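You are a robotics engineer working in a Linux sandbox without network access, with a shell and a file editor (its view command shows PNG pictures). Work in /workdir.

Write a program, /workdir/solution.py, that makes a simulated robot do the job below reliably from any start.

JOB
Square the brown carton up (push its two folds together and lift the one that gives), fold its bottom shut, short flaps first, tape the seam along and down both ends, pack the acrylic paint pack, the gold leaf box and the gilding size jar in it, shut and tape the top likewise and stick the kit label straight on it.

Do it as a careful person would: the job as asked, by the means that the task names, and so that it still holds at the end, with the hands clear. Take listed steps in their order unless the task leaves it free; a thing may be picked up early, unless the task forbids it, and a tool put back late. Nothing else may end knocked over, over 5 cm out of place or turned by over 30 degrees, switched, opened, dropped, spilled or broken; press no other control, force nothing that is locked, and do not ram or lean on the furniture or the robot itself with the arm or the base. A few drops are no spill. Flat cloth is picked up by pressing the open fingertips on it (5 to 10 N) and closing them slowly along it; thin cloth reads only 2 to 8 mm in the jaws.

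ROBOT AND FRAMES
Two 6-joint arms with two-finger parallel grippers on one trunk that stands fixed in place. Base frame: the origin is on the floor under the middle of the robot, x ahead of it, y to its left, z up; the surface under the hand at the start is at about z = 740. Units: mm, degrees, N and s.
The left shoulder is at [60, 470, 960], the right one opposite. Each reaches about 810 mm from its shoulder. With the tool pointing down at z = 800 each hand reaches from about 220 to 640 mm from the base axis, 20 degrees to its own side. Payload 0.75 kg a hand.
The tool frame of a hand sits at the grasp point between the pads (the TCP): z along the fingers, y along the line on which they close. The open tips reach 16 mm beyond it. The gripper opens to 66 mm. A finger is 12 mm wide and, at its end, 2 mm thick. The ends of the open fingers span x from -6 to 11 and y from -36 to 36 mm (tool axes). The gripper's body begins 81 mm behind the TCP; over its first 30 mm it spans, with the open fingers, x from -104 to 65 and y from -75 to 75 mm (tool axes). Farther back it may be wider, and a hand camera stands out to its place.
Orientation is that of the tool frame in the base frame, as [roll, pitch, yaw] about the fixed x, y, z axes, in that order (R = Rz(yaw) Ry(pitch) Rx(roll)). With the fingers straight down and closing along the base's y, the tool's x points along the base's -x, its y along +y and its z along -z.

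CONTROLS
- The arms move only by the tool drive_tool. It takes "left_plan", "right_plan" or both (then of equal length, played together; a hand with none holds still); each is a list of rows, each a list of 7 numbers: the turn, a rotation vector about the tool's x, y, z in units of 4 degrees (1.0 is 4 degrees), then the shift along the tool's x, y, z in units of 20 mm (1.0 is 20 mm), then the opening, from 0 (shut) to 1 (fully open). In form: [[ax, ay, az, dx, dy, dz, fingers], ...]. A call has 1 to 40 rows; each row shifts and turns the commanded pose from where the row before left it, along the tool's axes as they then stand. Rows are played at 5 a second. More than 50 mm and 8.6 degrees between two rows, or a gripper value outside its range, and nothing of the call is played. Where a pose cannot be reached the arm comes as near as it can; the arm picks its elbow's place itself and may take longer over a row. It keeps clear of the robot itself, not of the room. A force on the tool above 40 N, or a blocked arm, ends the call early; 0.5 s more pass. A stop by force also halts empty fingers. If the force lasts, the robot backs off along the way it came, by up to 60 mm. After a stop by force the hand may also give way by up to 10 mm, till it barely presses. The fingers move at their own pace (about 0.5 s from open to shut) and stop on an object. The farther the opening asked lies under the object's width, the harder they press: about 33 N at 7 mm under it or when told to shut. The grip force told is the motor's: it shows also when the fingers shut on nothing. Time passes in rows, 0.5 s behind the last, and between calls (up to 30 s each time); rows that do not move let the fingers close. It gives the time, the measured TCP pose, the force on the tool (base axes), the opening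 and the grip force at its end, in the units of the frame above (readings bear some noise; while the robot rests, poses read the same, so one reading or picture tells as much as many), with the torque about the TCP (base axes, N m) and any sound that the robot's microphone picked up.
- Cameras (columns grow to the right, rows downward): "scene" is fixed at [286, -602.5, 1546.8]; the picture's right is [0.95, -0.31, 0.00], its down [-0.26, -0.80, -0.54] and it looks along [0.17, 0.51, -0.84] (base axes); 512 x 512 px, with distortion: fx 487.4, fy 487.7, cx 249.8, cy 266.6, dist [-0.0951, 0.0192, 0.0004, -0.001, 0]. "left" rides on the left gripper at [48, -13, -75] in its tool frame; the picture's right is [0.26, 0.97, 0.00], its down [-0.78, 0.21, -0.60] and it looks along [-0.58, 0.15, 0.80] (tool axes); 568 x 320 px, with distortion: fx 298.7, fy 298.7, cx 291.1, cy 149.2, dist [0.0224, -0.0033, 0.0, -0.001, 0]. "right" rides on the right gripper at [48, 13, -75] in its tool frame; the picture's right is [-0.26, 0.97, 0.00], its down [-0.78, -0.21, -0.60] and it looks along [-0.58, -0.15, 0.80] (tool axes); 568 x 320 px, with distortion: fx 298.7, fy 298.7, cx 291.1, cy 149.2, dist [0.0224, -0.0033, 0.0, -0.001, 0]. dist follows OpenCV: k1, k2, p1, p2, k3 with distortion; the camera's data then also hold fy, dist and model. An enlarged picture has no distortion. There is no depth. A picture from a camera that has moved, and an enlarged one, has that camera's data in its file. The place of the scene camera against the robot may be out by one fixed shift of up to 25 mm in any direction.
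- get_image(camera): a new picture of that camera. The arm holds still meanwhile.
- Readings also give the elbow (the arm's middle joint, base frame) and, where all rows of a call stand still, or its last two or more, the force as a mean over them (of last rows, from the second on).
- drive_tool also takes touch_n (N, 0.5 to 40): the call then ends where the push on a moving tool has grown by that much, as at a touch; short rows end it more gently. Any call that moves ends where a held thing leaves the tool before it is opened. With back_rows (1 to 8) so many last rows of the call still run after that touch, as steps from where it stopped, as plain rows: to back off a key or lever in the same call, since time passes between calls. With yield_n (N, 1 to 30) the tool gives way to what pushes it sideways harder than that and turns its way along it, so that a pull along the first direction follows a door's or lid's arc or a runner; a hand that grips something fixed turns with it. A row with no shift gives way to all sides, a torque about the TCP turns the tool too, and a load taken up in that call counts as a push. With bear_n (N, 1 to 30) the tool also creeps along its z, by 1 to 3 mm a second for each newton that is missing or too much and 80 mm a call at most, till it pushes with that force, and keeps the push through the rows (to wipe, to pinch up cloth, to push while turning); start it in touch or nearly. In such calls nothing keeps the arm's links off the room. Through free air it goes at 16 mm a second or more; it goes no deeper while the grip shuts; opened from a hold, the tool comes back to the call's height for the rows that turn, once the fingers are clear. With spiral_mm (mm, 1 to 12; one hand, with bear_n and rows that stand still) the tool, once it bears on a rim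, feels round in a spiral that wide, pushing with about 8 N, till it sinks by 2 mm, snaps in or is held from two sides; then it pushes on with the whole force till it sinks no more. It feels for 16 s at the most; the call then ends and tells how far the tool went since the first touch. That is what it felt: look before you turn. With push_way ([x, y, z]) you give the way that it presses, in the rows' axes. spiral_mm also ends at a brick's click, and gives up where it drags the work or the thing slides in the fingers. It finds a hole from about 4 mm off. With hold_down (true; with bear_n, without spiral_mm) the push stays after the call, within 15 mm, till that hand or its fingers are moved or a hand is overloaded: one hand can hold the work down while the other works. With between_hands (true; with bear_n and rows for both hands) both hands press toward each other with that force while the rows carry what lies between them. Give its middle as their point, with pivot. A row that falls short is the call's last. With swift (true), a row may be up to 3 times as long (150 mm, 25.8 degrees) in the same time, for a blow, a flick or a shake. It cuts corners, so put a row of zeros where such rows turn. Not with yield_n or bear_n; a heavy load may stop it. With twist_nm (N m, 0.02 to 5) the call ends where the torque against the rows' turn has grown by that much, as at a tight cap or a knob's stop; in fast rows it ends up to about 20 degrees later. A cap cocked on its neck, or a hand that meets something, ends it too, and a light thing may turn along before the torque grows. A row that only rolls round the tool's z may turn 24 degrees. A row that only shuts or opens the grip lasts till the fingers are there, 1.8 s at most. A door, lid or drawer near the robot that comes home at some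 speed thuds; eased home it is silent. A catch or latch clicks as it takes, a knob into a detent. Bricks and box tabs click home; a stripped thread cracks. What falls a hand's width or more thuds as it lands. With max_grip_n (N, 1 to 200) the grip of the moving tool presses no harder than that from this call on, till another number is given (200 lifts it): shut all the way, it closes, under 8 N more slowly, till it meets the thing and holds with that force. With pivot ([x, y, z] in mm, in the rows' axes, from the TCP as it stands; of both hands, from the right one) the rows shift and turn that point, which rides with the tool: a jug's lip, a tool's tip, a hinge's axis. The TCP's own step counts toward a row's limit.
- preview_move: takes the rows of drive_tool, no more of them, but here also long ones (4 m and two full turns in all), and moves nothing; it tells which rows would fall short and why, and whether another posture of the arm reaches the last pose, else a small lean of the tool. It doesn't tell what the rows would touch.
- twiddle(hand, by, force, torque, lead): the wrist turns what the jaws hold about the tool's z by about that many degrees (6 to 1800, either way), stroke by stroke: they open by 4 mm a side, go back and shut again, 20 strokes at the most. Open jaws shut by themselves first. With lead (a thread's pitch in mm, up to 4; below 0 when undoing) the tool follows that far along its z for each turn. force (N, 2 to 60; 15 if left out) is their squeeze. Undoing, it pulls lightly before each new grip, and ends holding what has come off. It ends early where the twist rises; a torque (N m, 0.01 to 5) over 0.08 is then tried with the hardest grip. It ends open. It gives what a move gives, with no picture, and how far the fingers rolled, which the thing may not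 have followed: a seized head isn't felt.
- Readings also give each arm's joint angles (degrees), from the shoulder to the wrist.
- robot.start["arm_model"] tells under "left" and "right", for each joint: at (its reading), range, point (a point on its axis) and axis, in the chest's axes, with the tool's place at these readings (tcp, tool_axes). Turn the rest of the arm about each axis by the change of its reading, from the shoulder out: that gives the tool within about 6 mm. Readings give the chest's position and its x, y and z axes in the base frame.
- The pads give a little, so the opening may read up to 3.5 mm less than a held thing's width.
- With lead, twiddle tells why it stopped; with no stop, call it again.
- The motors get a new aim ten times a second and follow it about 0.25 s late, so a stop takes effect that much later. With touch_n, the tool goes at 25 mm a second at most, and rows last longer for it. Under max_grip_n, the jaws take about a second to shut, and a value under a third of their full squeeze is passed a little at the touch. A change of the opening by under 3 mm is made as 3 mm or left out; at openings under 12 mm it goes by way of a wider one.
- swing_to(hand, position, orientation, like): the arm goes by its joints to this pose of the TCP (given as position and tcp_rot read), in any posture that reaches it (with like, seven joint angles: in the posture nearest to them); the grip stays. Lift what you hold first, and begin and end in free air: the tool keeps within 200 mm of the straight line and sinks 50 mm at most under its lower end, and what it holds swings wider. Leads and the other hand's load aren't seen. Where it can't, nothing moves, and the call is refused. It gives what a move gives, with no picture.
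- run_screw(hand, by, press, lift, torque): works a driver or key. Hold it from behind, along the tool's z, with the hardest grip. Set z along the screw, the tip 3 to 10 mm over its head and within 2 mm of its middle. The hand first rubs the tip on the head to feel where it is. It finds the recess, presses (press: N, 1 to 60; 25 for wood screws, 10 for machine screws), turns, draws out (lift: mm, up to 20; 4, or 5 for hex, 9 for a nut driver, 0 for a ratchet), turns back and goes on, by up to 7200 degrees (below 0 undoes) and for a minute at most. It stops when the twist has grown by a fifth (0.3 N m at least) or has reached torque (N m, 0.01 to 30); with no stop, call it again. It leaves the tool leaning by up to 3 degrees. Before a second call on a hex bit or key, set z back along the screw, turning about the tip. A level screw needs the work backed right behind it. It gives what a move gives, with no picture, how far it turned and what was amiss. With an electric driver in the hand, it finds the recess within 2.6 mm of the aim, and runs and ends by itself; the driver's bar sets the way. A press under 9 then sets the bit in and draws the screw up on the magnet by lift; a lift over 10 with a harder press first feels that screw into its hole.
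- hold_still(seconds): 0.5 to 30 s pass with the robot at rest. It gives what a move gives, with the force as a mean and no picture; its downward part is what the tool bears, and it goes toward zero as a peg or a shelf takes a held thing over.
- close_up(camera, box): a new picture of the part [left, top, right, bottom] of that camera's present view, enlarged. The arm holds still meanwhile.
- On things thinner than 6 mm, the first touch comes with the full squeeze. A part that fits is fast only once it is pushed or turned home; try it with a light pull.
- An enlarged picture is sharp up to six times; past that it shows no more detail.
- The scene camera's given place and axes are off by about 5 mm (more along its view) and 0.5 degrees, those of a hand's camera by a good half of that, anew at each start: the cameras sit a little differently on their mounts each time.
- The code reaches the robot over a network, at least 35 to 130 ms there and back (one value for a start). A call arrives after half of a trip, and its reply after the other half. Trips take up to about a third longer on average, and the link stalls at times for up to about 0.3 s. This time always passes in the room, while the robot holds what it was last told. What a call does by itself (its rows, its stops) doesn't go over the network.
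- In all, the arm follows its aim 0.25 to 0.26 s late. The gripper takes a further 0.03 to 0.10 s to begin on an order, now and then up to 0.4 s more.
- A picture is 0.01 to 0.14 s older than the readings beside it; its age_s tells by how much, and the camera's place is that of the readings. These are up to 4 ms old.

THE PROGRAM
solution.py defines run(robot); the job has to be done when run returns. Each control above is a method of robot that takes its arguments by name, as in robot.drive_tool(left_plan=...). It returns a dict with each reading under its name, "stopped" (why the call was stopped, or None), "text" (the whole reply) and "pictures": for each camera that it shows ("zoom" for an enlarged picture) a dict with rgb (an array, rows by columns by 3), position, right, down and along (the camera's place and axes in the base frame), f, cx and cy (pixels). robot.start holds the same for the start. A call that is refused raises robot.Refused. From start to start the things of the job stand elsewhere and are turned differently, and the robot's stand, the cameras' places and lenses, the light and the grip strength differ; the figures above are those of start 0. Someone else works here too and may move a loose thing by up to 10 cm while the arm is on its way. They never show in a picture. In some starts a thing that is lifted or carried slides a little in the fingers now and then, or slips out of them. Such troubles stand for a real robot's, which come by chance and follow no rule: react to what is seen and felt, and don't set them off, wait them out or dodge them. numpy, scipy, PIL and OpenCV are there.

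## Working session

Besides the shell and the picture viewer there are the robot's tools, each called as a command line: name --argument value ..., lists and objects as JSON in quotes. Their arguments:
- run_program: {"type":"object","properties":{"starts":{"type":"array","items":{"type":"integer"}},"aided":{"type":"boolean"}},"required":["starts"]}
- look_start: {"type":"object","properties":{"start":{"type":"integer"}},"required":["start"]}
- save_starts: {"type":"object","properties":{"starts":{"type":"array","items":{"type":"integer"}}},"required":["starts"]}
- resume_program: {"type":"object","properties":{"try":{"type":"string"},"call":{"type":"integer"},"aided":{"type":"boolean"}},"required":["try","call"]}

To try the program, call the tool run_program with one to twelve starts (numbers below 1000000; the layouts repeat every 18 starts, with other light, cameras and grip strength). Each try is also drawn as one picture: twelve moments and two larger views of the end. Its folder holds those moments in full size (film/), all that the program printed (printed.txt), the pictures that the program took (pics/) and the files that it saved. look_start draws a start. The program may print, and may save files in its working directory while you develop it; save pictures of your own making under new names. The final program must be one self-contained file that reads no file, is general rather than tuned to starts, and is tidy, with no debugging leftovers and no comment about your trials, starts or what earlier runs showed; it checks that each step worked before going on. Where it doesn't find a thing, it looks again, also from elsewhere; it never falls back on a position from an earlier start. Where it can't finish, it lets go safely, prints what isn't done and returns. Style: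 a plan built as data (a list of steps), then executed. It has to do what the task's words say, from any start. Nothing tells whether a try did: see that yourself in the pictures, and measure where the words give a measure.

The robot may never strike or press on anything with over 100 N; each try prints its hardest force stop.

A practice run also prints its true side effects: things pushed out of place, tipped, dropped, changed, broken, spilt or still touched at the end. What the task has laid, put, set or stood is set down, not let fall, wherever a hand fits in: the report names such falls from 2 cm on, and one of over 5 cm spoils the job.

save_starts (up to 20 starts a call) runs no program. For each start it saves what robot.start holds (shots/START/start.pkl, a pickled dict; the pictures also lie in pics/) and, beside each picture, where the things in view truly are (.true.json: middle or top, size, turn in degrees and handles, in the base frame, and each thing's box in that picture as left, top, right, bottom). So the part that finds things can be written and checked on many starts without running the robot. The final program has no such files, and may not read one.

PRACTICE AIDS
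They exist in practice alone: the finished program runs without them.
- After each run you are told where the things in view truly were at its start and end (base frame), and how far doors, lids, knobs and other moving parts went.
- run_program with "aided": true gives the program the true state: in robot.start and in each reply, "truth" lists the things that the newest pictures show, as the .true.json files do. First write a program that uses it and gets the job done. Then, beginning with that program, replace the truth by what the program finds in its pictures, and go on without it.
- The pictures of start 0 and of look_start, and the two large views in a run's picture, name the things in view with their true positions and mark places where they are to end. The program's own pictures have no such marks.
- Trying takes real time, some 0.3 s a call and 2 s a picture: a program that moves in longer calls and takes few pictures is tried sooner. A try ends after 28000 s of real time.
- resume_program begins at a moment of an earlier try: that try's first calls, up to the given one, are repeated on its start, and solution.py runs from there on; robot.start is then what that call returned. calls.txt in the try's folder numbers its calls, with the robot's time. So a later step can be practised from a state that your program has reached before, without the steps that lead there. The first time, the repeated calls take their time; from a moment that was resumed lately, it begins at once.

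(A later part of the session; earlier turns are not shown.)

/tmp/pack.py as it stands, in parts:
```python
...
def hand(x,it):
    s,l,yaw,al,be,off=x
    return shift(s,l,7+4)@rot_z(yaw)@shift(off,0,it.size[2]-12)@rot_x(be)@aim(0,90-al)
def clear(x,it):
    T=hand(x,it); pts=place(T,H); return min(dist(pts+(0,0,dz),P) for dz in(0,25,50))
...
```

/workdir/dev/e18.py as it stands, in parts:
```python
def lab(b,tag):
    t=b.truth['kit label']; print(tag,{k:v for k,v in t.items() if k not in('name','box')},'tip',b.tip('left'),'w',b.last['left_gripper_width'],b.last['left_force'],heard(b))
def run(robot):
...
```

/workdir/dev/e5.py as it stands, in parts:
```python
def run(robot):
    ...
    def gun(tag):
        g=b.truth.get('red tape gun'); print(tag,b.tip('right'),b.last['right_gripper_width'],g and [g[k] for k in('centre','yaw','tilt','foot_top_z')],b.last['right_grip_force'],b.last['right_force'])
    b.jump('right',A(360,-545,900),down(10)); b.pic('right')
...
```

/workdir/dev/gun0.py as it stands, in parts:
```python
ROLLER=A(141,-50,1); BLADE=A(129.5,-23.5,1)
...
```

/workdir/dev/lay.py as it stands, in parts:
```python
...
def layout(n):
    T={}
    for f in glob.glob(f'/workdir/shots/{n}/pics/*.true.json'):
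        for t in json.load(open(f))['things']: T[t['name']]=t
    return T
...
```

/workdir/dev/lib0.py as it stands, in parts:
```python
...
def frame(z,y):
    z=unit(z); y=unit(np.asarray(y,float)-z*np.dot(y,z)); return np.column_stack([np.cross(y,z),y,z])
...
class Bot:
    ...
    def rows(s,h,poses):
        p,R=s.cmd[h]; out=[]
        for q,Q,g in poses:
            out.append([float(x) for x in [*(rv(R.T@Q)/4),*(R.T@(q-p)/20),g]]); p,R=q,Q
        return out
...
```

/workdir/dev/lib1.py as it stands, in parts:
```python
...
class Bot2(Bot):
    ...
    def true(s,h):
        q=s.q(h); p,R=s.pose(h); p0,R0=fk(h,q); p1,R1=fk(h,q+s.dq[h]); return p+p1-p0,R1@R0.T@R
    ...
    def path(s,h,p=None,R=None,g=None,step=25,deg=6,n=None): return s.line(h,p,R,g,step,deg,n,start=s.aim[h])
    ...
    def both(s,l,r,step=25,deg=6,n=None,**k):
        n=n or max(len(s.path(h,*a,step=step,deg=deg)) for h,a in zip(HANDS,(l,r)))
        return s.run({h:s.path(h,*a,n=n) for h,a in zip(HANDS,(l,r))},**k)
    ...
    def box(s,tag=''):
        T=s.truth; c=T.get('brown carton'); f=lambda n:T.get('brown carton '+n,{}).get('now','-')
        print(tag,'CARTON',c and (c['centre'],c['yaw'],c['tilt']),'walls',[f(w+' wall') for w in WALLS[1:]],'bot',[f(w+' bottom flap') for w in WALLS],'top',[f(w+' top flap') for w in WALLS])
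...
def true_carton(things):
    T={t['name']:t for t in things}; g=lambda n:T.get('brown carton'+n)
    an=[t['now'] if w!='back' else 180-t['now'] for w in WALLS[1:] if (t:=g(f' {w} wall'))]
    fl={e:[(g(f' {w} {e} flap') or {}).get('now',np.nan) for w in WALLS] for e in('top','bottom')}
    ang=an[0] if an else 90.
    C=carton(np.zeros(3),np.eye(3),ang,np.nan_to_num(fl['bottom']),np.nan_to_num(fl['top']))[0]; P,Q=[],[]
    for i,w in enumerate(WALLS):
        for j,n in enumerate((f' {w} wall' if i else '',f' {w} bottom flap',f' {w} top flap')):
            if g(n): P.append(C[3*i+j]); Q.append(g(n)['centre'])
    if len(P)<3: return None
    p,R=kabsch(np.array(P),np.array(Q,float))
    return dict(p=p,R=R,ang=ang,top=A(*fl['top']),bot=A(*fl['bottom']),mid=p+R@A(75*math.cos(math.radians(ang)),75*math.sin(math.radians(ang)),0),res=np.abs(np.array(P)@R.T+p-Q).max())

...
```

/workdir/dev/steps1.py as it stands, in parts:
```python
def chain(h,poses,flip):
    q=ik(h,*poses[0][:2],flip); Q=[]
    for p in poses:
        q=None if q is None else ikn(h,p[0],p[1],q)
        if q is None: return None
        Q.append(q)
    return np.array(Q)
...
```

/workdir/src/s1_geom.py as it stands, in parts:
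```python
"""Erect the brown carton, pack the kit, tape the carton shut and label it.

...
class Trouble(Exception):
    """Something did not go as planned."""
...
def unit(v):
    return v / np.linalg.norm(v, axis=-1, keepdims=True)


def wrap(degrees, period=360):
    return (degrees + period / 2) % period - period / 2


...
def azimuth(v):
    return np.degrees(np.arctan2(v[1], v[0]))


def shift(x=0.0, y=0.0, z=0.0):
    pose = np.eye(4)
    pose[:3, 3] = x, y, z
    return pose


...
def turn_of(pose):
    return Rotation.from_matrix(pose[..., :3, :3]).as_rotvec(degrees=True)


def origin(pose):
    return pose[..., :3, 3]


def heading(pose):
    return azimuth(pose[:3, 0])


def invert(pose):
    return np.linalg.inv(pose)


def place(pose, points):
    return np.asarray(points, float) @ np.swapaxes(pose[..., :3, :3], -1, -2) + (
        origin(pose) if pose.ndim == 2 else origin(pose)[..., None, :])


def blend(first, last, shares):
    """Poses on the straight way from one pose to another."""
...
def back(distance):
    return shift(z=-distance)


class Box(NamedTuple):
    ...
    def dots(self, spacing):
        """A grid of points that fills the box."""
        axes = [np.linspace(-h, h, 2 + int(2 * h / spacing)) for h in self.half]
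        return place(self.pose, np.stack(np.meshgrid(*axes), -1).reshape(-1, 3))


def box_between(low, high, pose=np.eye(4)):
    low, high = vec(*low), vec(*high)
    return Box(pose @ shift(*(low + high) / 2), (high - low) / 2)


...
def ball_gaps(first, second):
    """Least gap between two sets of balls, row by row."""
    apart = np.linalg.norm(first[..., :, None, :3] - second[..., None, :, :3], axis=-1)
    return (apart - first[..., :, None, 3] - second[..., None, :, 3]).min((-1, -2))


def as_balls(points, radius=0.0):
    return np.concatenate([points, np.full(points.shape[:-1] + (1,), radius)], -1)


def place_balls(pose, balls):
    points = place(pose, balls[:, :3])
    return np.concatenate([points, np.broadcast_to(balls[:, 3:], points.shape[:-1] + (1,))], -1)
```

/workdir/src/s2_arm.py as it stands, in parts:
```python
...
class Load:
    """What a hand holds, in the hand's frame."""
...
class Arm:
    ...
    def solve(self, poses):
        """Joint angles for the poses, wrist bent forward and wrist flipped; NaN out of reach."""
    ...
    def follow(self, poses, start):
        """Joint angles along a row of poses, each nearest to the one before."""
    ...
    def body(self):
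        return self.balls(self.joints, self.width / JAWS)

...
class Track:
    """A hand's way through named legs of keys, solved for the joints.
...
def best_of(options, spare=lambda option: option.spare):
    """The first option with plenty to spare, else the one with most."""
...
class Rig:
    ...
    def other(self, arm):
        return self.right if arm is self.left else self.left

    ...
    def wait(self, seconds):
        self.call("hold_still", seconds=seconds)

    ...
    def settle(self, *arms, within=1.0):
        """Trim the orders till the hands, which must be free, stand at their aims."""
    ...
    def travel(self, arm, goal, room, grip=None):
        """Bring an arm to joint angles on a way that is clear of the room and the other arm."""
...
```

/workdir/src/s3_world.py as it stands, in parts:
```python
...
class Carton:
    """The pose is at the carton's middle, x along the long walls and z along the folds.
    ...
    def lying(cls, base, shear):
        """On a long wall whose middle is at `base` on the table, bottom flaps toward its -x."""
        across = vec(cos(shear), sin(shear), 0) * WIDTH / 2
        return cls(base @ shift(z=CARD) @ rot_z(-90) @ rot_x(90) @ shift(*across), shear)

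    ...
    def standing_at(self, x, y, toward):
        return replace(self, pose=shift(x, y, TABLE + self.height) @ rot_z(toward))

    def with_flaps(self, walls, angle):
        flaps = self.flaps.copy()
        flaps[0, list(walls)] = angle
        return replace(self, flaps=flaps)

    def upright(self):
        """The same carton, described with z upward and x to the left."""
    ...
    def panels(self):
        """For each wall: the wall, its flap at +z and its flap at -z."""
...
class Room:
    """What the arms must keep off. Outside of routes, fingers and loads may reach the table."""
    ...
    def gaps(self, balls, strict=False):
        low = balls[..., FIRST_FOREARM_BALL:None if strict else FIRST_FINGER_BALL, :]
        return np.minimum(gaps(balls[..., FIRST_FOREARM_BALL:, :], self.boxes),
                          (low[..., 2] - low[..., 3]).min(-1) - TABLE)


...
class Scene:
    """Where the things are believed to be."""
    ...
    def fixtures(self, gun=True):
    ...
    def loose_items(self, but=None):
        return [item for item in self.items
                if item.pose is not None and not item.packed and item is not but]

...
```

```bash
cd /workdir/src && cat > s5_steps.py <<'E'
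# ---------------------------------------------------------------------------- shared moves

class Job:
    def __init__(self, robot):
        self.rig = Rig(robot)
        self.scene = Scene()
        self.eyes = Eyes(self.rig, self.scene)
        self.left, self.right = self.rig.arms

    def begin(self, *tracks):
        """Bring the arms to the starts of their tracks."""
        for track in tracks:
            self.rig.travel(track.arm, track.rows[0, :6], self.scene.room(), track.rows[0, 6])

    def play(self, name, *tracks, **options):
        self.rig.play(*(track[name] for track in tracks), **options)

    def approach(self, *tracks, within=1.0):
        self.begin(*tracks)
        self.play("near", *tracks)
        self.rig.settle(*(track.arm for track in tracks), within=within)


class Move(NamedTuple):
    """Tracks for the hands, and the shapes that the carton goes through meanwhile."""
    tracks: tuple
    cartons: tuple = ()
    limit: float = AMPLE

    @property
    def spare(self):
        return min(self.limit, *(track.spare for track in self.tracks))

    def carton_balls(self):
        return np.array([as_balls(np.vstack([panel.dots(25) for panel in carton.panels()]))
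                         for carton in self.cartons])

    def heeding(self, boxes):
        """The move, rated also by how near the carton comes to the boxes."""
        if self.spare <= 0:
            return self
        gap = gaps(self.carton_balls(), boxes)
        return self._replace(limit=min(self.limit, gap.min() + max(0, AMPLE - gap[0]) - 1))

    def touches(self, item):
        balls = [track.balls() for track in self.tracks] + [self.carton_balls()] * bool(self.cartons)
        return min(gaps(each, [item.box()]).min() for each in balls) < 15


def best_track(arm, variants, room, **how):
    return best_of(Track(arm, legs, room, **how) for legs in variants)


def feasible(option, what):
    if option is None or option.spare <= 0:
        raise Trouble(f"no room or reach to {what}")
    return option


def work_room(scene):
    """The obstacles for work on the carton: loose items are moved out of its way instead."""
    return scene.room(carton=False, items=False)


def make_way(job, *moves):
    """Set aside the loose items that lie in the way of these moves."""
    for _ in range(2 * len(job.scene.items)):
        blocking = [item for item in job.scene.loose_items() if any(m.touches(item) for m in moves)]
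        if not blocking:
            return
        set_aside(job, blocking, moves)
    raise Trouble("things remain in the way")


# ---------------------------------------------------------------------------- moving the carton

class Hold(NamedTuple):
    """A hand on the carton: its pose, opening and push in the carton's frame."""
    pose: np.ndarray
    grip: float
    push: np.ndarray


def carrying(hold, way):
    def key(pose, gap=0, lift=0, pressed=0, **how):
        push = pose[:3, :3] @ hold.push
        return Key(shift(*(lift * Z - gap * unit(push))) @ pose @ hold.pose, hold.grip,
                   pressed * push, **how)

    first, last = way[0], way[-1]
    return {"near": [key(first, 30, 40), key(first, 15)],
            "take": [key(first, rows=3), key(first, pressed=1, rows=3)],
            "move": [key(pose, pressed=1, pace=12) for pose in way[1:]],
            "leave": [key(last, rows=3), key(last, 15), key(last, 30, 40)]}


def carry_move(job, carton, way, left_holds, right_holds):
    room = work_room(job.scene)
    tracks = []
    for arm, holds in ((job.left, left_holds), (job.right, right_holds)):
        tracks.append(best_track(arm, (carrying(hold, way) for hold in holds), room))
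        if tracks[-1].spare <= 0:
            break
    return Move(tuple(tracks), tuple(replace(carton, pose=p) for p in way)).heeding(room.boxes)


def carry(job, move):
    job.approach(*move.tracks, within=1.5)
    for leg in ("take", "move", "leave"):
        job.play(leg, *move.tracks)
    job.scene.carton = move.cartons[-1]


def level_way(first, last, lag=0.0):
    """Poses along the table from one to the other; the turn lags or leads by a share of the way."""
    shares = np.linspace(0, 1, 9)
    way = blend(first, last, np.clip((shares - max(lag, 0)) / (1 - abs(lag)), 0, 1))
    way[:, :3, 3] = origin(blend(first, last, shares))
    return way


def drag_move(job, carton, goal):
    """Both hands press on the flat carton and take it along."""
    def holds(side, spots):
        return [Hold(invert(carton.pose) @ carton.base @ shift(x, y, 14) @ aim(-side * toward, dip),
                     0, -8 * Y) for dip, toward in ((58, 70), (50, 50), (50, 90)) for x, y in spots]

    return best_of(
        carry_move(job, carton, level_way(carton.pose, goal.pose, lag),
                   holds(1, ((-20, 50), (-90, 50), (-90, -30))),
                   holds(-1, ((-20, -190), (-90, -190))))
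        for lag in (0, .4, -.4))


def slide_move(job, carton, goal):
    """Both hands, like paddles on the short walls, steer the standing carton along the table."""
    def holds(end):
        return [Hold(shift(end * (LENGTH / 2 + 8), 0, 15) @ aim(90 + 90 * end, dip, roll), 1,
                     -end * 5 * X) for dip, roll in ((42, 0), (42, 180), (56, 0), (56, 180))]

    return carry_move(job, carton, level_way(carton.pose, goal.pose), holds(1), holds(-1))


def tip_move(job, carton, to, sense):
    """Both hands squeeze the short walls, lift the carton and give it a quarter turn about its
    length, its top going away from the robot (sense 1) or toward it (-1). It comes down at
    `to`, a place (x, y), with its length along y."""
    left = math.copysign(1, carton.pose[1, 0])
    turns = np.linspace(0, 1, 9)
    poses = np.array([rot_z(share * wrap(90 - heading(carton.pose), 180)) @ carton.pose
                      @ rot_x(90 * share * sense * left) for share in turns])
    goal = replace(carton, pose=poses[-1])
    standing = abs(goal.pose[2, 2]) > .7
    height = goal.upright().height if standing else WIDTH / 2 + CARD
    start, end = origin(carton.pose), vec(*to, TABLE + height)
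    poses[:, :3, 3] = start + np.outer(np.minimum(2 * turns, 1), end - start)
    poses[:, 2, 3] = TABLE + 180
    way = [carton.pose, *poses, shift(*(end - origin(poses[-1]))) @ poses[-1]]
    up, side_up = ((way[-1], way[0]) if standing else (way[0], way[-1]))
    spot = vec(0, 24 * np.sign(side_up[2, 1]), 28 * np.sign(up[2, 2]))

    def holds(end):
        level = shift(*(spot + end * (LENGTH / 2 + 6) * X)) @ aim(90 + 90 * end, 0)
        return [Hold(level @ rot_z(roll), .72, -end * 8 * X) for roll in (0, 180)]

    return carry_move(job, carton, way, holds(left), holds(-left))


def turn_places(scene):
    nearest = max(355, scene.near_edge + 85)
    return [(x, y) for x in (nearest, nearest + 25) for y in (-100, -60, -140, -20, -180, 20)]


def tip_carton(job, sense):
    carton = job.scene.carton
    move = feasible(best_of(tip_move(job, carton, to, sense) for to in turn_places(job.scene)),
                    "turn the carton")
    make_way(job, move)
    carry(job, move)
    if abs(job.scene.carton.pose[2, 2]) > .7:
        job.scene.carton = job.scene.carton.upright()
    job.eyes.find_carton()


def slide_carton(job, goals, work, what):
    """Slide the standing carton to the first of the goals that leaves room for `work`."""
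    carton = job.scene.carton

    def option(goal):
        planned = work(job, goal)
        if planned.spare <= 0:
            return planned, planned
        move = slide_move(job, carton, goal)
        return move._replace(limit=min(move.limit, planned.spare)), planned

    move, planned = best_of((option(carton.standing_at(*goal)) for goal in goals),
                            lambda pair: pair[0].spare)
    make_way(job, feasible(move, what), planned)
    carry(job, move)
    job.eyes.find_carton()


# ---------------------------------------------------------------------------- squaring up

OVERBEND = 132.0


def square_move(job, base):
    """The left hand backs the left fold; the right one pushes the other fold in, up and over."""
    def backing(push=0, dip=54, out=0, up=0, **how):
        return Key(base @ shift(-20, LENGTH / 2 + 1 + out, 2 + up) @ aim(-80, dip, 80), 0,
                   -push * base[:3, 1], **how)

    def lifting(angle, push=0, press=0, out=0, up=0, **how):
        radius = WIDTH + out
        spot = shift(-25, -LENGTH / 2 - 3 - radius * cos(angle), 4.5 + radius * sin(angle) + up)
        return Key(base @ spot @ aim(80, 54, -80), 0, push * base[:3, 1] - press * Z, **how)

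    forces = (3, 10, 18, 25)
    rise = ((4, 25), (6, 25), (11, 18), (20, 10), (30, 6), (45, 4), (60, 3), (75, 3), (88, 3))
    left = {"near": [backing(out=20, up=60), backing(out=16, up=13)],
            "down": [backing(out=3, rows=4)],
            "squeeze": [backing(force, rows=2) for force in forces],
            "lift": [backing(force, 54 - max(0, angle - 40) * .17, rows=3) for angle, force in rise],
            "leave": [backing(dip=46), backing(dip=46, out=150, up=150)]}
    right = {"near": [lifting(2, out=10, up=55), lifting(2, out=8, up=6)],
             "down": [lifting(2, out=1, rows=4)],
             "squeeze": [lifting(2, force, out=-2, rows=2) for force in forces],
             "lift": [lifting(angle, force, rows=3) for angle, force in rise],
             "hold": [lifting(88, 3, 10, rows=3)],
             "bend": [lifting(angle, 0, press, rows=3)
                      for angle, press in ((100, 10), (110, 8), (120, 6), (OVERBEND, 4))],
             "leave": [lifting(angle, out=1 + (OVERBEND - angle) / 10) for angle in range(130, 75, -4)]
             + [lifting(60, out=25, up=65)]}
    room = work_room(job.scene)
    cartons = tuple(Carton.lying(base, angle) for angle in (FLAT, 45, 90, 110, OVERBEND))
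    return Move((Track(job.left, left, room), Track(job.right, right, room)),
                cartons).heeding(room.boxes)


def lay_carton_ready(job):
    scene, carton = job.scene, job.scene.carton
    nearest = max(340, scene.near_edge + 75)

    def option(x, y):
        base = shift(x, y, TABLE)
        planned = square_move(job, base)
        if planned.spare > 0:
            squared = Carton.lying(base, 90)
            stood = best_of(tip_move(job, squared, to, 1) for to in turn_places(scene)[:3])
            planned = planned._replace(limit=min(planned.limit, stood.spare))
        if planned.spare <= 0:
            return planned, planned
        move = drag_move(job, carton, planned.cartons[0])
        return move._replace(limit=min(move.limit, planned.spare)), planned

    places = sorted(itertools.product(nearest + vec(0, 25, 50), range(-260, -19, 30)),
                    key=lambda p: math.hypot(p[0] - 385, p[1] + 125))
    move, planned = best_of(itertools.starmap(option, places), lambda pair: pair[0].spare)
    make_way(job, feasible(move, "square the carton"), planned)
    carry(job, move)
    job.eyes.find_carton()


def square_carton(job):
    base = job.scene.carton.base
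    move = feasible(square_move(job, base), "square the carton")
    make_way(job, move)
    left, right = move.tracks
    job.approach(left, right)
    job.play("down", left, right)
    job.rig.settle(*job.rig.arms, within=.7)
    job.play("squeeze", left, right)
    job.play("lift", left, right)
    job.play("hold", right)
    job.play("leave", left)
    job.play("bend", right)
    job.rig.wait(8)
    job.play("leave", right)
    job.scene.carton = Carton.lying(base, 90)
    job.eyes.find_carton()


# ---------------------------------------------------------------------------- flaps

SHORT_REST = 78.0


def short_flap_move(job, carton):
    """Each hand pushes its short flap in and well past flat, so that it stays nearly flat."""
    way = ((0, 60, 0), (15, 60, 0), (30, 60, 1), (45, 60, 2), (60, 58, 2), (75, 55, 3),
           (90, 52, 3), (105, 48, 4), (120, 44, 4), (130, 42, 5))

    def legs(end, dip):
        def key(angle, radius, force=0, out=0, up=0, rows=1):
            flap = carton.pose @ shift(end * LENGTH / 2, 15, SHORT_HINGE) @ rot_y(-end * angle)
            done = np.clip((angle - 30) / 80, 0, 1)
            pose = carton.pose @ rot_x(-5 * done) @ aim(90 + 90 * end, dip + (64 - dip) * done, 90 * end)
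            pose[:3, 3] = place(flap, (end * (5.5 + out), 0, radius)) + up * Z
            return Key(pose, 0, -end * force * flap[:3, 0], rows=rows)

        return {"near": [key(0, 60, out=25, up=40), key(0, 60, out=22)],
                "fold": [key(*point, rows=3) for point in way],
                "leave": [key(angle, radius, out=3, rows=2) for angle, radius, _ in way[:3:-1]]
                + [key(45, 60, out=70)]}

    room = work_room(job.scene)
    return Move(tuple(best_track(arm, (legs(arm.side, dip) for dip in (40, 50, 58)), room)
                      for arm in job.rig.arms))


def fold_short_flaps(job):
    move = feasible(short_flap_move(job, job.scene.carton), "fold the short flaps")
    job.approach(*move.tracks)
    job.play("fold", *move.tracks)
    job.rig.wait(20)
    job.play("leave", *move.tracks)
    job.scene.carton = job.scene.carton.with_flaps((LEFT, RIGHT), SHORT_REST)
    job.eyes.find_carton()


def top_of(carton):
    return carton.pose @ shift(z=LONG_HINGE)


def long_flap_legs(carton, side, last, pitch, roll):
    """A hand takes a long flap by its side edge and folds it in: the near flap from the left
    (side 1) or the far one from the right (side -1)."""
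    first = carton.flaps[0, NEAR if side > 0 else FAR]

    def key(angle, grip, out=0, **how):
        return Key(top_of(carton) @ shift(y=side * WIDTH / 2) @ rot_x(side * angle)
                   @ shift(side * 84, side * CARD / 2, 52) @ aim(90 + 90 * side, pitch, roll)
                   @ back(out), grip, **how)

    return {"near": [key(first, .5, 70), key(first, .5, 35)],
            "in": [key(first, .5, pace=10)],
            "shut": [key(first, 0), key(first, 0, rows=5)],
            "fold": [key(angle, 0) for angle in np.linspace(first, last, 18)[1:]],
            "leave": [key(last, .22, rows=3), key(last, .22, 70)]}


def closing_move(job, carton):
    """Tracks to hold the short flaps, fold the near and the far flap and cover both."""
    top, room = top_of(carton), work_room(job.scene)

    def holding(up, press=0, **how):
        return Key(top @ shift(0, -25, up) @ aim(-90, 90), 1, -press * Z, **how)

    def covering(across, up, press=0, grip=1, rows=4):
        return Key(top @ shift(62, across, up) @ aim(168, 48), grip, -press * Z, rows=rows)

    hold = {"near": [holding(115), holding(35)], "press": [holding(-9, 2, pace=8)],
            "leave": [holding(115, pace=15)]}
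    cover = {"near": [covering(10, 100), covering(10, 75, rows=1)],
             "catch": [covering(10, 52), covering(7, 38, 1), covering(2, 27, 2)],
             "press": [covering(-2, 12, 5), covering(-2, 6, 12), covering(-2, 9, 18, .55, 5)]}
    styles = list(itertools.product((28, 15, 0), (180, 0)))
    return Move((
        Track(job.right, hold, room),
        best_track(job.left, (long_flap_legs(carton, 1, 76, *s) for s in styles), room),
        best_track(job.right, (long_flap_legs(carton, -1, 66, *s) for s in styles), room),
        Track(job.left, cover, room)))


def fold_long_flaps(job):
    """The left hand stays on the flaps, which would spring open without it."""
    scene = job.scene
    hold, near, far, cover = feasible(closing_move(job, scene.carton), "fold the long flaps").tracks
    job.approach(hold, near)
    job.play("press", hold)
    job.play("in", near)
    job.play("shut", near, max_grip_n=25)
    job.play("fold", near)
    scene.carton = scene.carton.with_flaps([NEAR], 76).with_flaps((LEFT, RIGHT), 88)
    job.play("leave", hold)
    job.approach(far)
    job.play("in", far)
    job.play("shut", far, max_grip_n=25)
    job.play("fold", far)
    job.play("leave", near)
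    scene.carton = scene.carton.with_flaps([NEAR], 45).with_flaps([FAR], 66)
    job.approach(cover)
    job.play("catch", cover)
    job.play("leave", far)
    job.play("press", cover)
    scene.carton = scene.carton.with_flaps(range(4), 90)
    job.eyes.find_carton()


def spread_move(job, carton, last=-80):
    """The hands push both long flaps outward from within, one against the other."""
    def legs(side):
        def key(angle, force=0, off=0, up=0, **how):
            flap = top_of(carton) @ shift(y=side * WIDTH / 2) @ rot_x(side * angle)
            pose = carton.pose @ aim(90 + 90 * side, 62)
            pose[:3, 3] = place(flap, (0, -side * (off + 6), 52)) + up * Z
            return Key(pose, 0, side * force * flap[:3, 1], **how)

        angles = np.linspace(0, last, 9)
        return {"near": [key(0, off=12, up=70), key(0, off=12)],
                "spread": [key(angle, min(4, -angle / 8), rows=3) for angle in angles],
                "leave": [key(angle, off=3, rows=2) for angle in angles[:2:-1]]
                + [key(angles[3], off=12, up=70)]}

    room = work_room(job.scene)
    return Move(tuple(Track(arm, legs(arm.side), room) for arm in job.rig.arms),
                tuple(carton.with_flaps((NEAR, FAR), a) for a in (0, last / 2, last))
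                ).heeding(room.boxes)


def spread_long_flaps(job):
    move = feasible(spread_move(job, job.scene.carton), "spread the flaps")
    job.approach(*move.tracks)
    job.play("spread", *move.tracks)
    job.rig.wait(5)
    job.play("leave", *move.tracks)
    job.scene.carton = job.scene.carton.with_flaps((NEAR, FAR), -45)
    job.eyes.find_carton()


# ---------------------------------------------------------------------------- taping

GUN_GRIP = shift(-32, -18, -22.5) @ aim(0, 65, 180)     # the hand in the gun's frame
TAB = 47.0                                              # tape down each end


def gun_load(grip):
    gun = invert(grip)
    return Load(place_balls(gun, GUN_BALLS), GUN_WEIGHT, place(gun, (5, -10, 0)), place(gun, ROLLER))


def yielding_path(arm, poses, joints, point, axle):
    """Refine a joint path so that `point` of the hand keeps to its way, while the hand's turn
    gives a little, most about `axle`, to carry the wrist smoothly through its straight posture."""
    wanted, axles = place(poses, [point])[:, 0], poses[:, :3, :3] @ axle
    stiffness = np.eye(3) / .7 + axles[:, :, None] * axles[:, None] * (1 / 3 - 1 / .7)
    smooth = (vec(.3, .3, .3, 1, .3, 1) / 6) ** 2

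    def assess(joints):
        links = arm.links(joints)
        spot, axes = place(links[:, 5], [point])[:, 0], arm.axes(links)
        turned = np.einsum("nij,nj->ni", stiffness, turn_of(links[:, 5] @ invert(poses)))
        errors = np.hstack([(spot - wanted) * 10, turned])
        slopes = np.concatenate([10 * np.radians(np.cross(axes, spot[:, None] - origin(links))),
                                 axes @ stiffness], -1)
        return (errors ** 2).sum() + (smooth * np.diff(joints, axis=0) ** 2).sum(), errors, slopes

    damping, (cost, errors, slopes) = 1.0, assess(joints)
    for _ in range(60):
        steps = np.pad(np.diff(joints, axis=0), ((1, 1), (0, 0)))
        gradient = np.einsum("nij,nj->ni", slopes, errors) + smooth * (steps[:-1] - steps[1:])
        blocks = slopes @ np.swapaxes(slopes, 1, 2) + np.diag(2 * smooth + damping)
        bands = np.zeros((7, len(joints), 6))
        bands[6] = -smooth
        for k in range(6):
            bands[k, :, :6 - k] = np.diagonal(blocks, -k, 1, 2)
        trial = joints - solveh_banded(bands.reshape(7, -1), gradient.ravel(), lower=True).reshape(-1, 6)
        result = assess(trial)
        if result[0] < cost:
            settled = np.abs(trial - joints).max() < .02
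            joints, (cost, errors, slopes), damping = trial, result, max(damping / 3, 1e-3)
            if settled:
                break
        else:
            damping *= 5
    return joints, np.abs(errors).max()


def stroke_solver(grip):
    point, axle = place(invert(grip), ROLLER), grip[2, :3]

    def solver(arm, poses):
        plain = arm.solve(poses)
        exact = [arm.follow(poses, first) for first in plain[:, 0]]
        paths = [path for path in exact if np.abs(path[:, 4]).min() > 25]
        if paths:
            return paths
        for twist in (90, -90):
            guess = plain[0] * (1, 1, 1, 0, 0, 0) + (0, 0, 0, twist, 0, 0)
            rest = invert(arm.hand(guess)) @ poses
            guess[:, 4] = azimuth(rest[:, [2, 0], 2].T)
            rest = rot_y(-guess[:, 4]) @ rest
            guess[:, 5] = np.unwrap(arm.sense[5] * azimuth(rest[:, :2, 0].T), period=360)
            exact.append(guess)
        refined = [yielding_path(arm, poses, guess, point, axle) for guess in exact]
        return [path for path, error in refined if error < 4] or exact[:2]

    return solver


def stroke_legs(carton, grip):
    """The roller goes up the right end, along the seam and down the left end; then the gun tips
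    forward so that its blade cuts the tape."""
    top, corner = top_of(carton) @ shift(z=CARD), LENGTH / 2 + CARD
    side = corner + ROLLER_RADIUS

    def key(along, up, slant, push=0, press=0, **how):
        gun = top @ shift(along, 0, up) @ rot_y(-slant) @ rot_x(-90) @ shift(*-ROLLER)
        return Key(gun @ grip, 0, top[:3, :3] @ (push, 0, -press), **how)

    def rounding(end, angle, slant):
        return key(end * corner + ROLLER_RADIUS * sin(angle), ROLLER_RADIUS * cos(angle), slant,
                   -4 * sin(angle), 4 * cos(angle))

    def cutting(slant, push=0, away=0):
        blade = (rot_y(-slant) @ rot_x(-90))[0, :3] @ (BLADE - ROLLER)
        return key(corner + max(ROLLER_RADIUS, -blade) + away, -TAB - away / 4, slant, -push, pace=6)

    return {
        "near": [key(-side - 45, -TAB + 30, -85), key(-side - 20, -TAB, -85)],
        "start": [key(-side, -TAB, -85, pace=6), key(-side, -TAB, -85, 4, rows=3),
                  key(-side, 0, -90, 4, pace=5)]
        + [rounding(-1, angle, -90) for angle in range(-75, 1, 15)]
        + [key(-corner + 8, ROLLER_RADIUS, -90, 0, 8), key(0, ROLLER_RADIUS, -94, 0, 8, pace=8)],
        "finish": [key(30, ROLLER_RADIUS, -95, 0, 8, pace=8),
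                   key(corner - 4, ROLLER_RADIUS, -133, 0, 8, pace=4)]
        + [rounding(1, angle, -135 - angle / 9) for angle in range(0, 91, 15)]
        + [key(side, -TAB, -145, -4, pace=5)],
        "cut": [cutting(slant, 4) for slant in range(-142, -114, 3)],
        "leave": [cutting(-115, away=35), key(side + 45, 20, -115)]}


def stroke_track(job, carton, grip=GUN_GRIP):
    return Track(job.right, stroke_legs(carton, grip), job.scene.room(False, False, False),
                 load=gun_load(grip), solver=stroke_solver(grip))


def steadying(carton):
    def key(up, press=0, **how):
        return Key(top_of(carton) @ shift(10, -58, up) @ aim(124, 50), 0, -press * Z, **how)

    return {"near": [key(65), key(40)], "press": [key(9), key(9, 12, rows=4)],
            "leave": [key(9, rows=3), key(70)]}


def sealing_move(job, carton):
    """All that it takes to shut and tape the carton where it stands, to rate the place."""
    carton = carton.with_flaps(range(4), 0)
    tracks = closing_move(job, carton).tracks + short_flap_move(job, carton).tracks
    tracks += (Track(job.left, steadying(carton), work_room(job.scene)),)
    if Move(tracks).spare > 0:
        tracks += (stroke_track(job, carton),)
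    return Move(tracks, (carton,)).heeding(job.scene.fixtures())


def gun_legs(gun, twist):
    def key(grip, out=0, up=0, **how):
        return Key(shift(z=up) @ gun @ GUN_GRIP @ rot_z(twist) @ back(out), grip, **how)

    return {"near": [key(.55, 100), key(.55, 60)], "in": [key(.55, pace=10)],
            "shut": [key(0), key(0, rows=3)], "lift": [key(0, up=40, pace=10), key(0, up=90)],
            "above": [key(0, up=20)], "down": [key(0, up=2, pace=5)],
            "open": [key(0, rows=3), key(.55, rows=3)], "leave": [key(.55, 110)]}


def lift_off(job, arm, up):
    """Ease the push of a hand that presses down and raise it."""
    keys = [Key(arm.target, arm.row[6], rows=3), Key(shift(z=up) @ arm.target, arm.row[6])]
    job.play("up", feasible(Track(arm, {"up": keys}, Room([]), start=arm.row), "lift the hand"))


def tape_seam(job):
    rig, scene, right = job.rig, job.scene, job.right
    gun = scene.gun
    fetch = feasible(best_track(right, (gun_legs(gun, twist) for twist in (0, 5, -5, 9, -9)),
                                scene.room(gun=False)), "take the tape gun")
    job.approach(fetch)
    job.play("in", fetch)
    job.play("shut", fetch, max_grip_n=200)
    right.load, scene.gun = gun_load(GUN_GRIP), None
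    job.play("lift", fetch)

    stroke = feasible(stroke_track(job, scene.carton), "tape the seam")
    steady = feasible(Track(job.left, steadying(scene.carton), work_room(scene)), "hold the carton")
    job.approach(stroke)
    job.play("start", stroke)
    lift_off(job, job.left, 50)
    job.approach(steady)
    job.play("press", steady)
    job.play("finish", stroke)
    job.play("cut", stroke)
    job.play("leave", stroke)
    job.play("leave", steady)

    rig.travel(right, fetch["above"].stretches[0][0, :6], scene.room())
    job.play("above", fetch)
    rig.settle(right)
    job.play("down", fetch)
    right.load, scene.gun = Load(), gun
    job.play("open", fetch)
    job.play("leave", fetch)
    job.eyes.find_carton()


def sealing_places(scene):
    nearest = max(365, scene.near_edge + 95)
    return [(x, y, toward) for toward in (132, 138, 126) for x in (nearest, nearest + 20)
            for y in (-130, -160, -100, -190)]


def ready_for_sealing(job):
    slide_carton(job, sealing_places(job.scene), sealing_move, "shut and tape the carton")


def ready_for_turning(job):
    def work(job, carton):
        return best_of(tip_move(job, carton, to, -1) for to in turn_places(job.scene)[:3])

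    slide_carton(job, [(*to, 90) for to in turn_places(job.scene)], work, "turn the carton over")


def ready_for_packing(job):
    nearest = max(330, job.scene.near_edge + 65)
    slide_carton(job, [(nearest, y, 90) for y in (10, 40, -20)], spread_move, "pack the carton")


# ---------------------------------------------------------------------------- the items

ITEM_GRIP, ITEM_BITE = 10.0, 16.0       # squeeze, and how far the fingertips reach down the sides


def item_load(item, grip):
    spots = np.linspace(-1, 1, 3) * (item.size[0] - item.size[1]) / 2
    balls = np.array([(x, 0, item.size[2] / 2, item.size[1] / 2) for x in spots])
    return Load(place_balls(invert(grip), balls), 1.5, place(invert(grip), item.box(np.eye(4)).pose[:3, 3]))


def item_grips(item, tilts=(0, 15, -15, 28, -28)):
    """Poses of the hand in the item's frame, jaws across its width."""
    turns = range(0, 360, 30) if item.is_round else (0, 180)
    return [shift(z=item.size[2] - ITEM_BITE) @ aim(turn, 90 - tilt)
            for tilt in tilts for turn in turns]


def picking(item, grip):
    def key(opening, up=0, **how):
        return Key(shift(z=up) @ item.pose @ grip, opening, **how)

    return {"near": [key(1, 90), key(1, 32)], "in": [key(1, pace=10)],
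            "shut": [key(0), key(0, rows=7)], "lift": [key(0, 70, pace=15)]}


def putting(item, pose, grip, clear=70):
    def key(opening, up=0, **how):
        return Key(shift(z=up) @ pose @ grip, opening, **how)

    loose = min(1, (item.size[1] + 9) / JAWS)
    return {"near": [key(0, clear), key(0, 14)], "down": [key(0, 1, pace=4)],
            "open": [key(loose, rows=3)], "leave": [key(loose, clear + 10, pace=15)]}


def move_item(job, item, grip, pick, put):
    job.approach(pick)
    job.play("in", pick)
    job.play("shut", pick, max_grip_n=ITEM_GRIP)
    job.left.load, item.pose = item_load(item, grip), None
    job.play("lift", pick)
    job.approach(put)
    job.play("down", put)
    job.left.load = Load()
    job.play("open", put)
    job.play("leave", put)


def set_aside(job, items, moves):
    """Move one of the items to a free spot on the left of the table."""
    scene = job.scene

    def pick_options(item):
        room = scene.room(but=item)
        return ((Track(job.left, picking(item, grip), room), item, grip) for grip in item_grips(item))

    pick, item, grip = best_of(itertools.chain(*map(pick_options, items)), lambda o: o[0].spare)
    feasible(pick, f"pick up the {item.name}")
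    room = scene.room(but=item)

    def put_options():
        for y in np.arange(scene.left_edge - 35, 100, -25):
            for x, turn in itertools.product(np.arange(scene.near_edge + 40, 600, 25), (0, 180, 90, 270)):
                pose = shift(x, y, TABLE) @ rot_z(turn)
                foot = as_balls(item.box(pose).dots(20))
                if (foot[:, 0].min() > scene.near_edge + 12 and foot[:, 1].max() < scene.left_edge - 10
                        and gaps(foot, room.boxes) > 35
                        and not any(move.touches(replace(item, pose=pose)) for move in moves)):
                    yield Track(job.left, putting(item, pose, grip), room), pose

    put, pose = best_of(put_options(), lambda option: option[0].spare) or (None, None)
    move_item(job, item, grip, pick, feasible(put, f"set the {item.name} aside"))
    item.pose = pose
    job.eyes.find_items()


E
cat > s6_main.py <<'E'
# ---------------------------------------------------------------------------- the plan

class Step(NamedTuple):
    name: str
    do: Callable


PLAN = [
    Step("find the things", lambda job: job.eyes.survey()),
    Step("lay the flat carton ready", lay_carton_ready),
    Step("square the carton up", square_carton),
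    Step("stand it bottom up", partial(tip_carton, sense=1)),
    Step("set it ready for taping", ready_for_sealing),
    Step("fold the short bottom flaps", fold_short_flaps),
    Step("fold the long bottom flaps", fold_long_flaps),
    Step("tape the bottom", tape_seam),
    Step("set it ready for turning", ready_for_turning),
    Step("lay it on its side", partial(tip_carton, sense=-1)),
    Step("stand it top up", partial(tip_carton, sense=-1)),
    Step("set it ready for packing", ready_for_packing),
    Step("spread the long flaps", spread_long_flaps),
]


def run(robot):
    job = Job(robot)
    for step in PLAN:
        step.do(job)
E
cat > s4_stub.py <<'E'
class Eyes:
    def __init__(self, rig, scene): self.rig, self.scene = rig, scene
E
cat > /workdir/src/dev_common.py <<'E'


# ============================================================ development overlay
import json, glob, pickle, sys, types, time, os
np.set_printoptions(precision=1, suppress=True, linewidth=220)
EDGE = [210,300,215,230,278,275,275,272,245,280,278,215,280,235,272,262,282,245]
LEFT_EDGE = [440,500,470,365,450,490,500,500,480,420,500,370,380,430,370,400,500,480]
LEAF = [685,775,605,680,730,725,728,690,695,755,735,655,728,690,728,712,675,690]
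HUB = [(478,-527,22),(554,-472,38),(495,-405,27),(466,-470,-12),(522,-499,11),(569,-372,23),(519,-466,17),(546,-341,3),(487,-438,13),(535,-567,-8),(532,-430,29),(461,-646,-1),(519,-550,12),(455,-503,10),(566,-594,2),(504,-558,13),(523,-476,7),(491,-488,-5)]
CAL = {8:{'right':vec(-0.45,-0.49,0.79,0.71,-0.83,-1.02),'left':vec(-0.82,-0.12,0.14,2.3,0.44,1.24)},13:{'right':vec(-0.52,-0.89,1.04,0.73,-0.91,-0.36),'left':vec(0.55,0.19,-0.46,-3.3,2.12,1.6)}}
WALLS = ('front','right','back','left')
def kabsch(P,Q):
    a,b=P.mean(0),Q.mean(0); U,_,Vt=np.linalg.svd((Q-b).T@(P-a)); T=np.eye(4); T[:3,:3]=U@np.diag([1,1,np.linalg.det(U@Vt)])@Vt; T[:3,3]=b-T[:3,:3]@a
    return T
def true_carton(things, old=None):
    T={t['name']:t for t in things}; g=lambda n:T.get('brown carton'+n)
    an=[t['now'] if w!='back' else 180-t['now'] for w in WALLS[1:] if (t:=g(f' {w} wall'))]
    fl=np.array([[(g(f' {w} {e} flap') or {}).get('now',np.nan) for w in WALLS] for e in('bottom','top')],float)
    if old is not None: fl=np.where(np.isnan(fl),old.flaps,fl)
    c=Carton(np.eye(4),an[0] if an else (old.shear if old else FLAT),np.nan_to_num(fl)); pan=c.panels(); P,Q=[],[]
    for i,w in enumerate(WALLS):
        for j,n in enumerate((f' {w} wall' if i else '',f' {w} bottom flap',f' {w} top flap')):
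            if g(n): P.append(origin(pan[3*i+j].pose)); Q.append(g(n)['centre'])
    if len(P)<3 or np.linalg.svd(np.array(P)-np.mean(P,0))[1][1]<10: return None
    c.pose=kabsch(np.array(P),np.array(Q,float)); return c
def tidy(c):
    if abs(c.pose[2,2])>.7:
        c=c.upright(); return replace(c,pose=shift(*origin(c.pose))@rot_z(heading(c.pose)))
    if c.pose[2,1]>0:
        b=c.base; return replace(Carton.lying(shift(*origin(b)[:2],TABLE)@rot_z(heading(b)),c.shear),flaps=c.flaps)
    return c
def foot(t): return shift(*t['centre'][:2],t['foot_top_z'][0])@rot_z(t['yaw'])
def layout_things(n):
    T={}
    for f in glob.glob(f'/workdir/shots/{n}/pics/*.true.json'):
        for t in json.load(open(f))['things']: T[t['name']]=t
    return T
def fill_scene(scene,n):
    T=layout_things(n); t=T.get('brown carton') or dict(centre=[505,-75],yaw=-128)
    scene.carton=Carton.lying(shift(*t['centre'][:2],TABLE)@rot_z(t['yaw']+90),FLAT)
    if 'brown carton' not in T and true_carton(T.values()): scene.carton=tidy(true_carton(T.values()))
    for it in scene.items: it.pose=foot(T[it.name])
    t=T['kit label']; scene.feeder=shift(*t['centre'][:2],TABLE)@rot_z(t['yaw']+90)@shift(26)
    x,y,a=HUB[n]; scene.gun=shift(x,y,TABLE+GUN_HEIGHT)@rot_z(a)@shift(*-ROLL)
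    scene.near_edge,scene.left_edge=EDGE[n],LEFT_EDGE[n]
    scene.others=[box_between((0,-420,0),(200,80,380),shift(LEAF[n],0,TABLE)@rot_y(20))]
def show(c):
    if abs(c.pose[2,2])>.7:
        c=c.upright(); return f"up {origin(c.pose)} az {heading(c.pose):.1f} tilt {np.degrees(np.arccos(min(1,c.pose[2,2]))):.0f} sh {c.shear:.0f} fl {c.flaps[0].round()} {c.flaps[1].round()}"
    return f"ly {origin(c.pose)} x {c.pose[:3,0]*100} z {c.pose[:3,2]*100} sh {c.shear:.0f} fl {np.abs(c.flaps).max(1).round()}"
E
cat > /workdir/src/dry.py <<'E'
"""planning dry run: python dry.py layouts [-v]"""
import sys
for f in('s1_geom','s2_arm','s3_world','s4_stub','s5_steps','s6_main','dev_common'): exec(compile(open(f'/workdir/src/{f}.py').read(),f,'exec'))
V='-v' in sys.argv
class Fake:
    class Refused(Exception): pass
    def __init__(s,n): s.start=pickle.load(open(f'/workdir/shots/{n}/start.pkl','rb'))
ROWS=[0]; NEAR_ARMS=[99,'']; STEP=['']
def drive(self,rows,**o):
    n=len(next(iter(rows.values()))); ROWS[0]+=n+3
    B=[a.balls(rows[a][:,:6],rows[a][:,6]) if a in rows else a.body()[None] for a in self.arms]
    g=ball_gaps(*B).min()
    if g<NEAR_ARMS[0]: NEAR_ARMS[:]=g,STEP[0]
    for a,r in rows.items():
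        if np.abs(r[0,:6]-a.row[:6]).max()>36: print('   !! jump',STEP[0],a.name,a.row[:6],r[0,:6])
        a.row=r[-1].copy(); a.read=a.row[:6].copy(); a.width=max(a.row[6]*JAWS,0)
Rig.drive=drive; Rig.wait=lambda s,t:None
for k in('find_carton','find_items','find_gun','find_label'): setattr(Eyes,k,lambda s,*a,**k:None)
_f=feasible; LOG=[]
def feasible(o,what):
    if o is not None and (V or o.spare<8): LOG.append(f'{what}: {o.spare:.0f}'+(f' {vec(*[t.spare for t in o.tracks])} lim {o.limit:.0f}' if isinstance(o,Move) else ''))
    return _f(o,what)
def make(n):
    job=Job(Fake(n)); Eyes.survey=lambda s:fill_scene(s.scene,n); return job
def dry(n,upto=99):
    job=make(n); t0=time.time(); ROWS[0]=0; NEAR_ARMS[:]=99,''; LOG.clear(); places=[]
    for st in PLAN[:upto]:
        STEP[0]=st.name; t=time.time()
        try: st.do(job)
        except Trouble as e: print(n,'FAIL',st.name,e,LOG); return job
        c=job.scene.carton
        if 'ready' in st.name: places.append((*origin(c.base if c.shear<45 else c.pose)[:2].round().astype(int).tolist(),round(heading(c.pose))))
        if V: print(f'{st.name:30s} {time.time()-t:.1f}s',show(c),LOG); LOG.clear()
    print(n,f'ok {time.time()-t0:.0f}s sim {ROWS[0]/5:.0f}s arms {NEAR_ARMS[0]:.0f} ({NEAR_ARMS[1]})',places,LOG); return job
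if __name__=='__main__' and len(sys.argv)>1:
    for n in (range(18) if sys.argv[1]=='all' else map(int,sys.argv[1].split(','))): dry(n)
E
cd /workdir/src; export OMP_NUM_THREADS=1 OPENBLAS_NUM_THREADS=1; timeout 550 python dry.py 13 -v
```

```text
find the things                0.0s ly [ 410.  -200.   746.1] x [   0. -100.    0.] z [-100.   -0.    0.] sh 2 fl [0. 0.] []
lay the flat carton ready      1.5s ly [ 340.  -215.   746.1] x [   0. -100.    0.] z [-100.   -0.    0.] sh 2 fl [0. 0.] ['square the carton: 6 [12. 12.] lim 6', 'pick up the gold leaf box: 12', 'set the gold leaf box aside: 12']
square the carton up           0.1s ly [ 340.  -140.   818.5] x [   0. -100.    0.] z [-100.   -0.    0.] sh 90 fl [0. 0.] ['square the carton: 6 [5.7 6.6] lim 6']
stand it bottom up             0.2s up [ 355.  -100.   865.5] az 90.0 tilt 0 sh 90 fl [0. 0. 0. 0.] [0. 0. 0. 0.] ['turn the carton: 12 [12. 12.] lim 12']
set it ready for taping        2.0s up [ 365.  -100.   865.5] az 126.0 tilt 0 sh 90 fl [0. 0. 0. 0.] [0. 0. 0. 0.] ['shut and tape the carton: 6 [12. 12.] lim 6']
fold the short bottom flaps    0.1s up [ 365.  -100.   865.5] az 126.0 tilt 0 sh 90 fl [ 0. 78.  0. 78.] [0. 0. 0. 0.] ['fold the short flaps: 10 [12.  10.2] lim 12']
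fold the long bottom flaps     0.2s up [ 365.  -100.   865.5] az 126.0 tilt 0 sh 90 fl [90. 90. 90. 90.] [0. 0. 0. 0.] ['fold the long flaps: 6 [12.  12.   5.6 12. ] lim 12']
tape the bottom                1.4s up [ 365.  -100.   865.5] az 126.0 tilt 0 sh 90 fl [90. 90. 90. 90.] [0. 0. 0. 0.] ['take the tape gun: 12', 'tape the seam: 12', 'hold the carton: 12', 'lift the hand: 12']
set it ready for turning       0.4s up [ 355.  -100.   865.5] az 90.0 tilt 0 sh 90 fl [90. 90. 90. 90.] [0. 0. 0. 0.] ['turn the carton over: 12 [12. 12.] lim 12', 'pick up the acrylic paint pack: 12', 'set the acrylic paint pack aside: 12']
lay it on its side             0.1s ly [ 355.  -100.   818.5] x [ -0. 100.  -0.] z [-100.    0.    0.] sh 90 fl [90.  0.] ['turn the carton: 12 [12. 12.] lim 12']
13 FAIL stand it top up no room or reach to turn the carton ['turn the carton: -1 [-1.5] lim 12']
```

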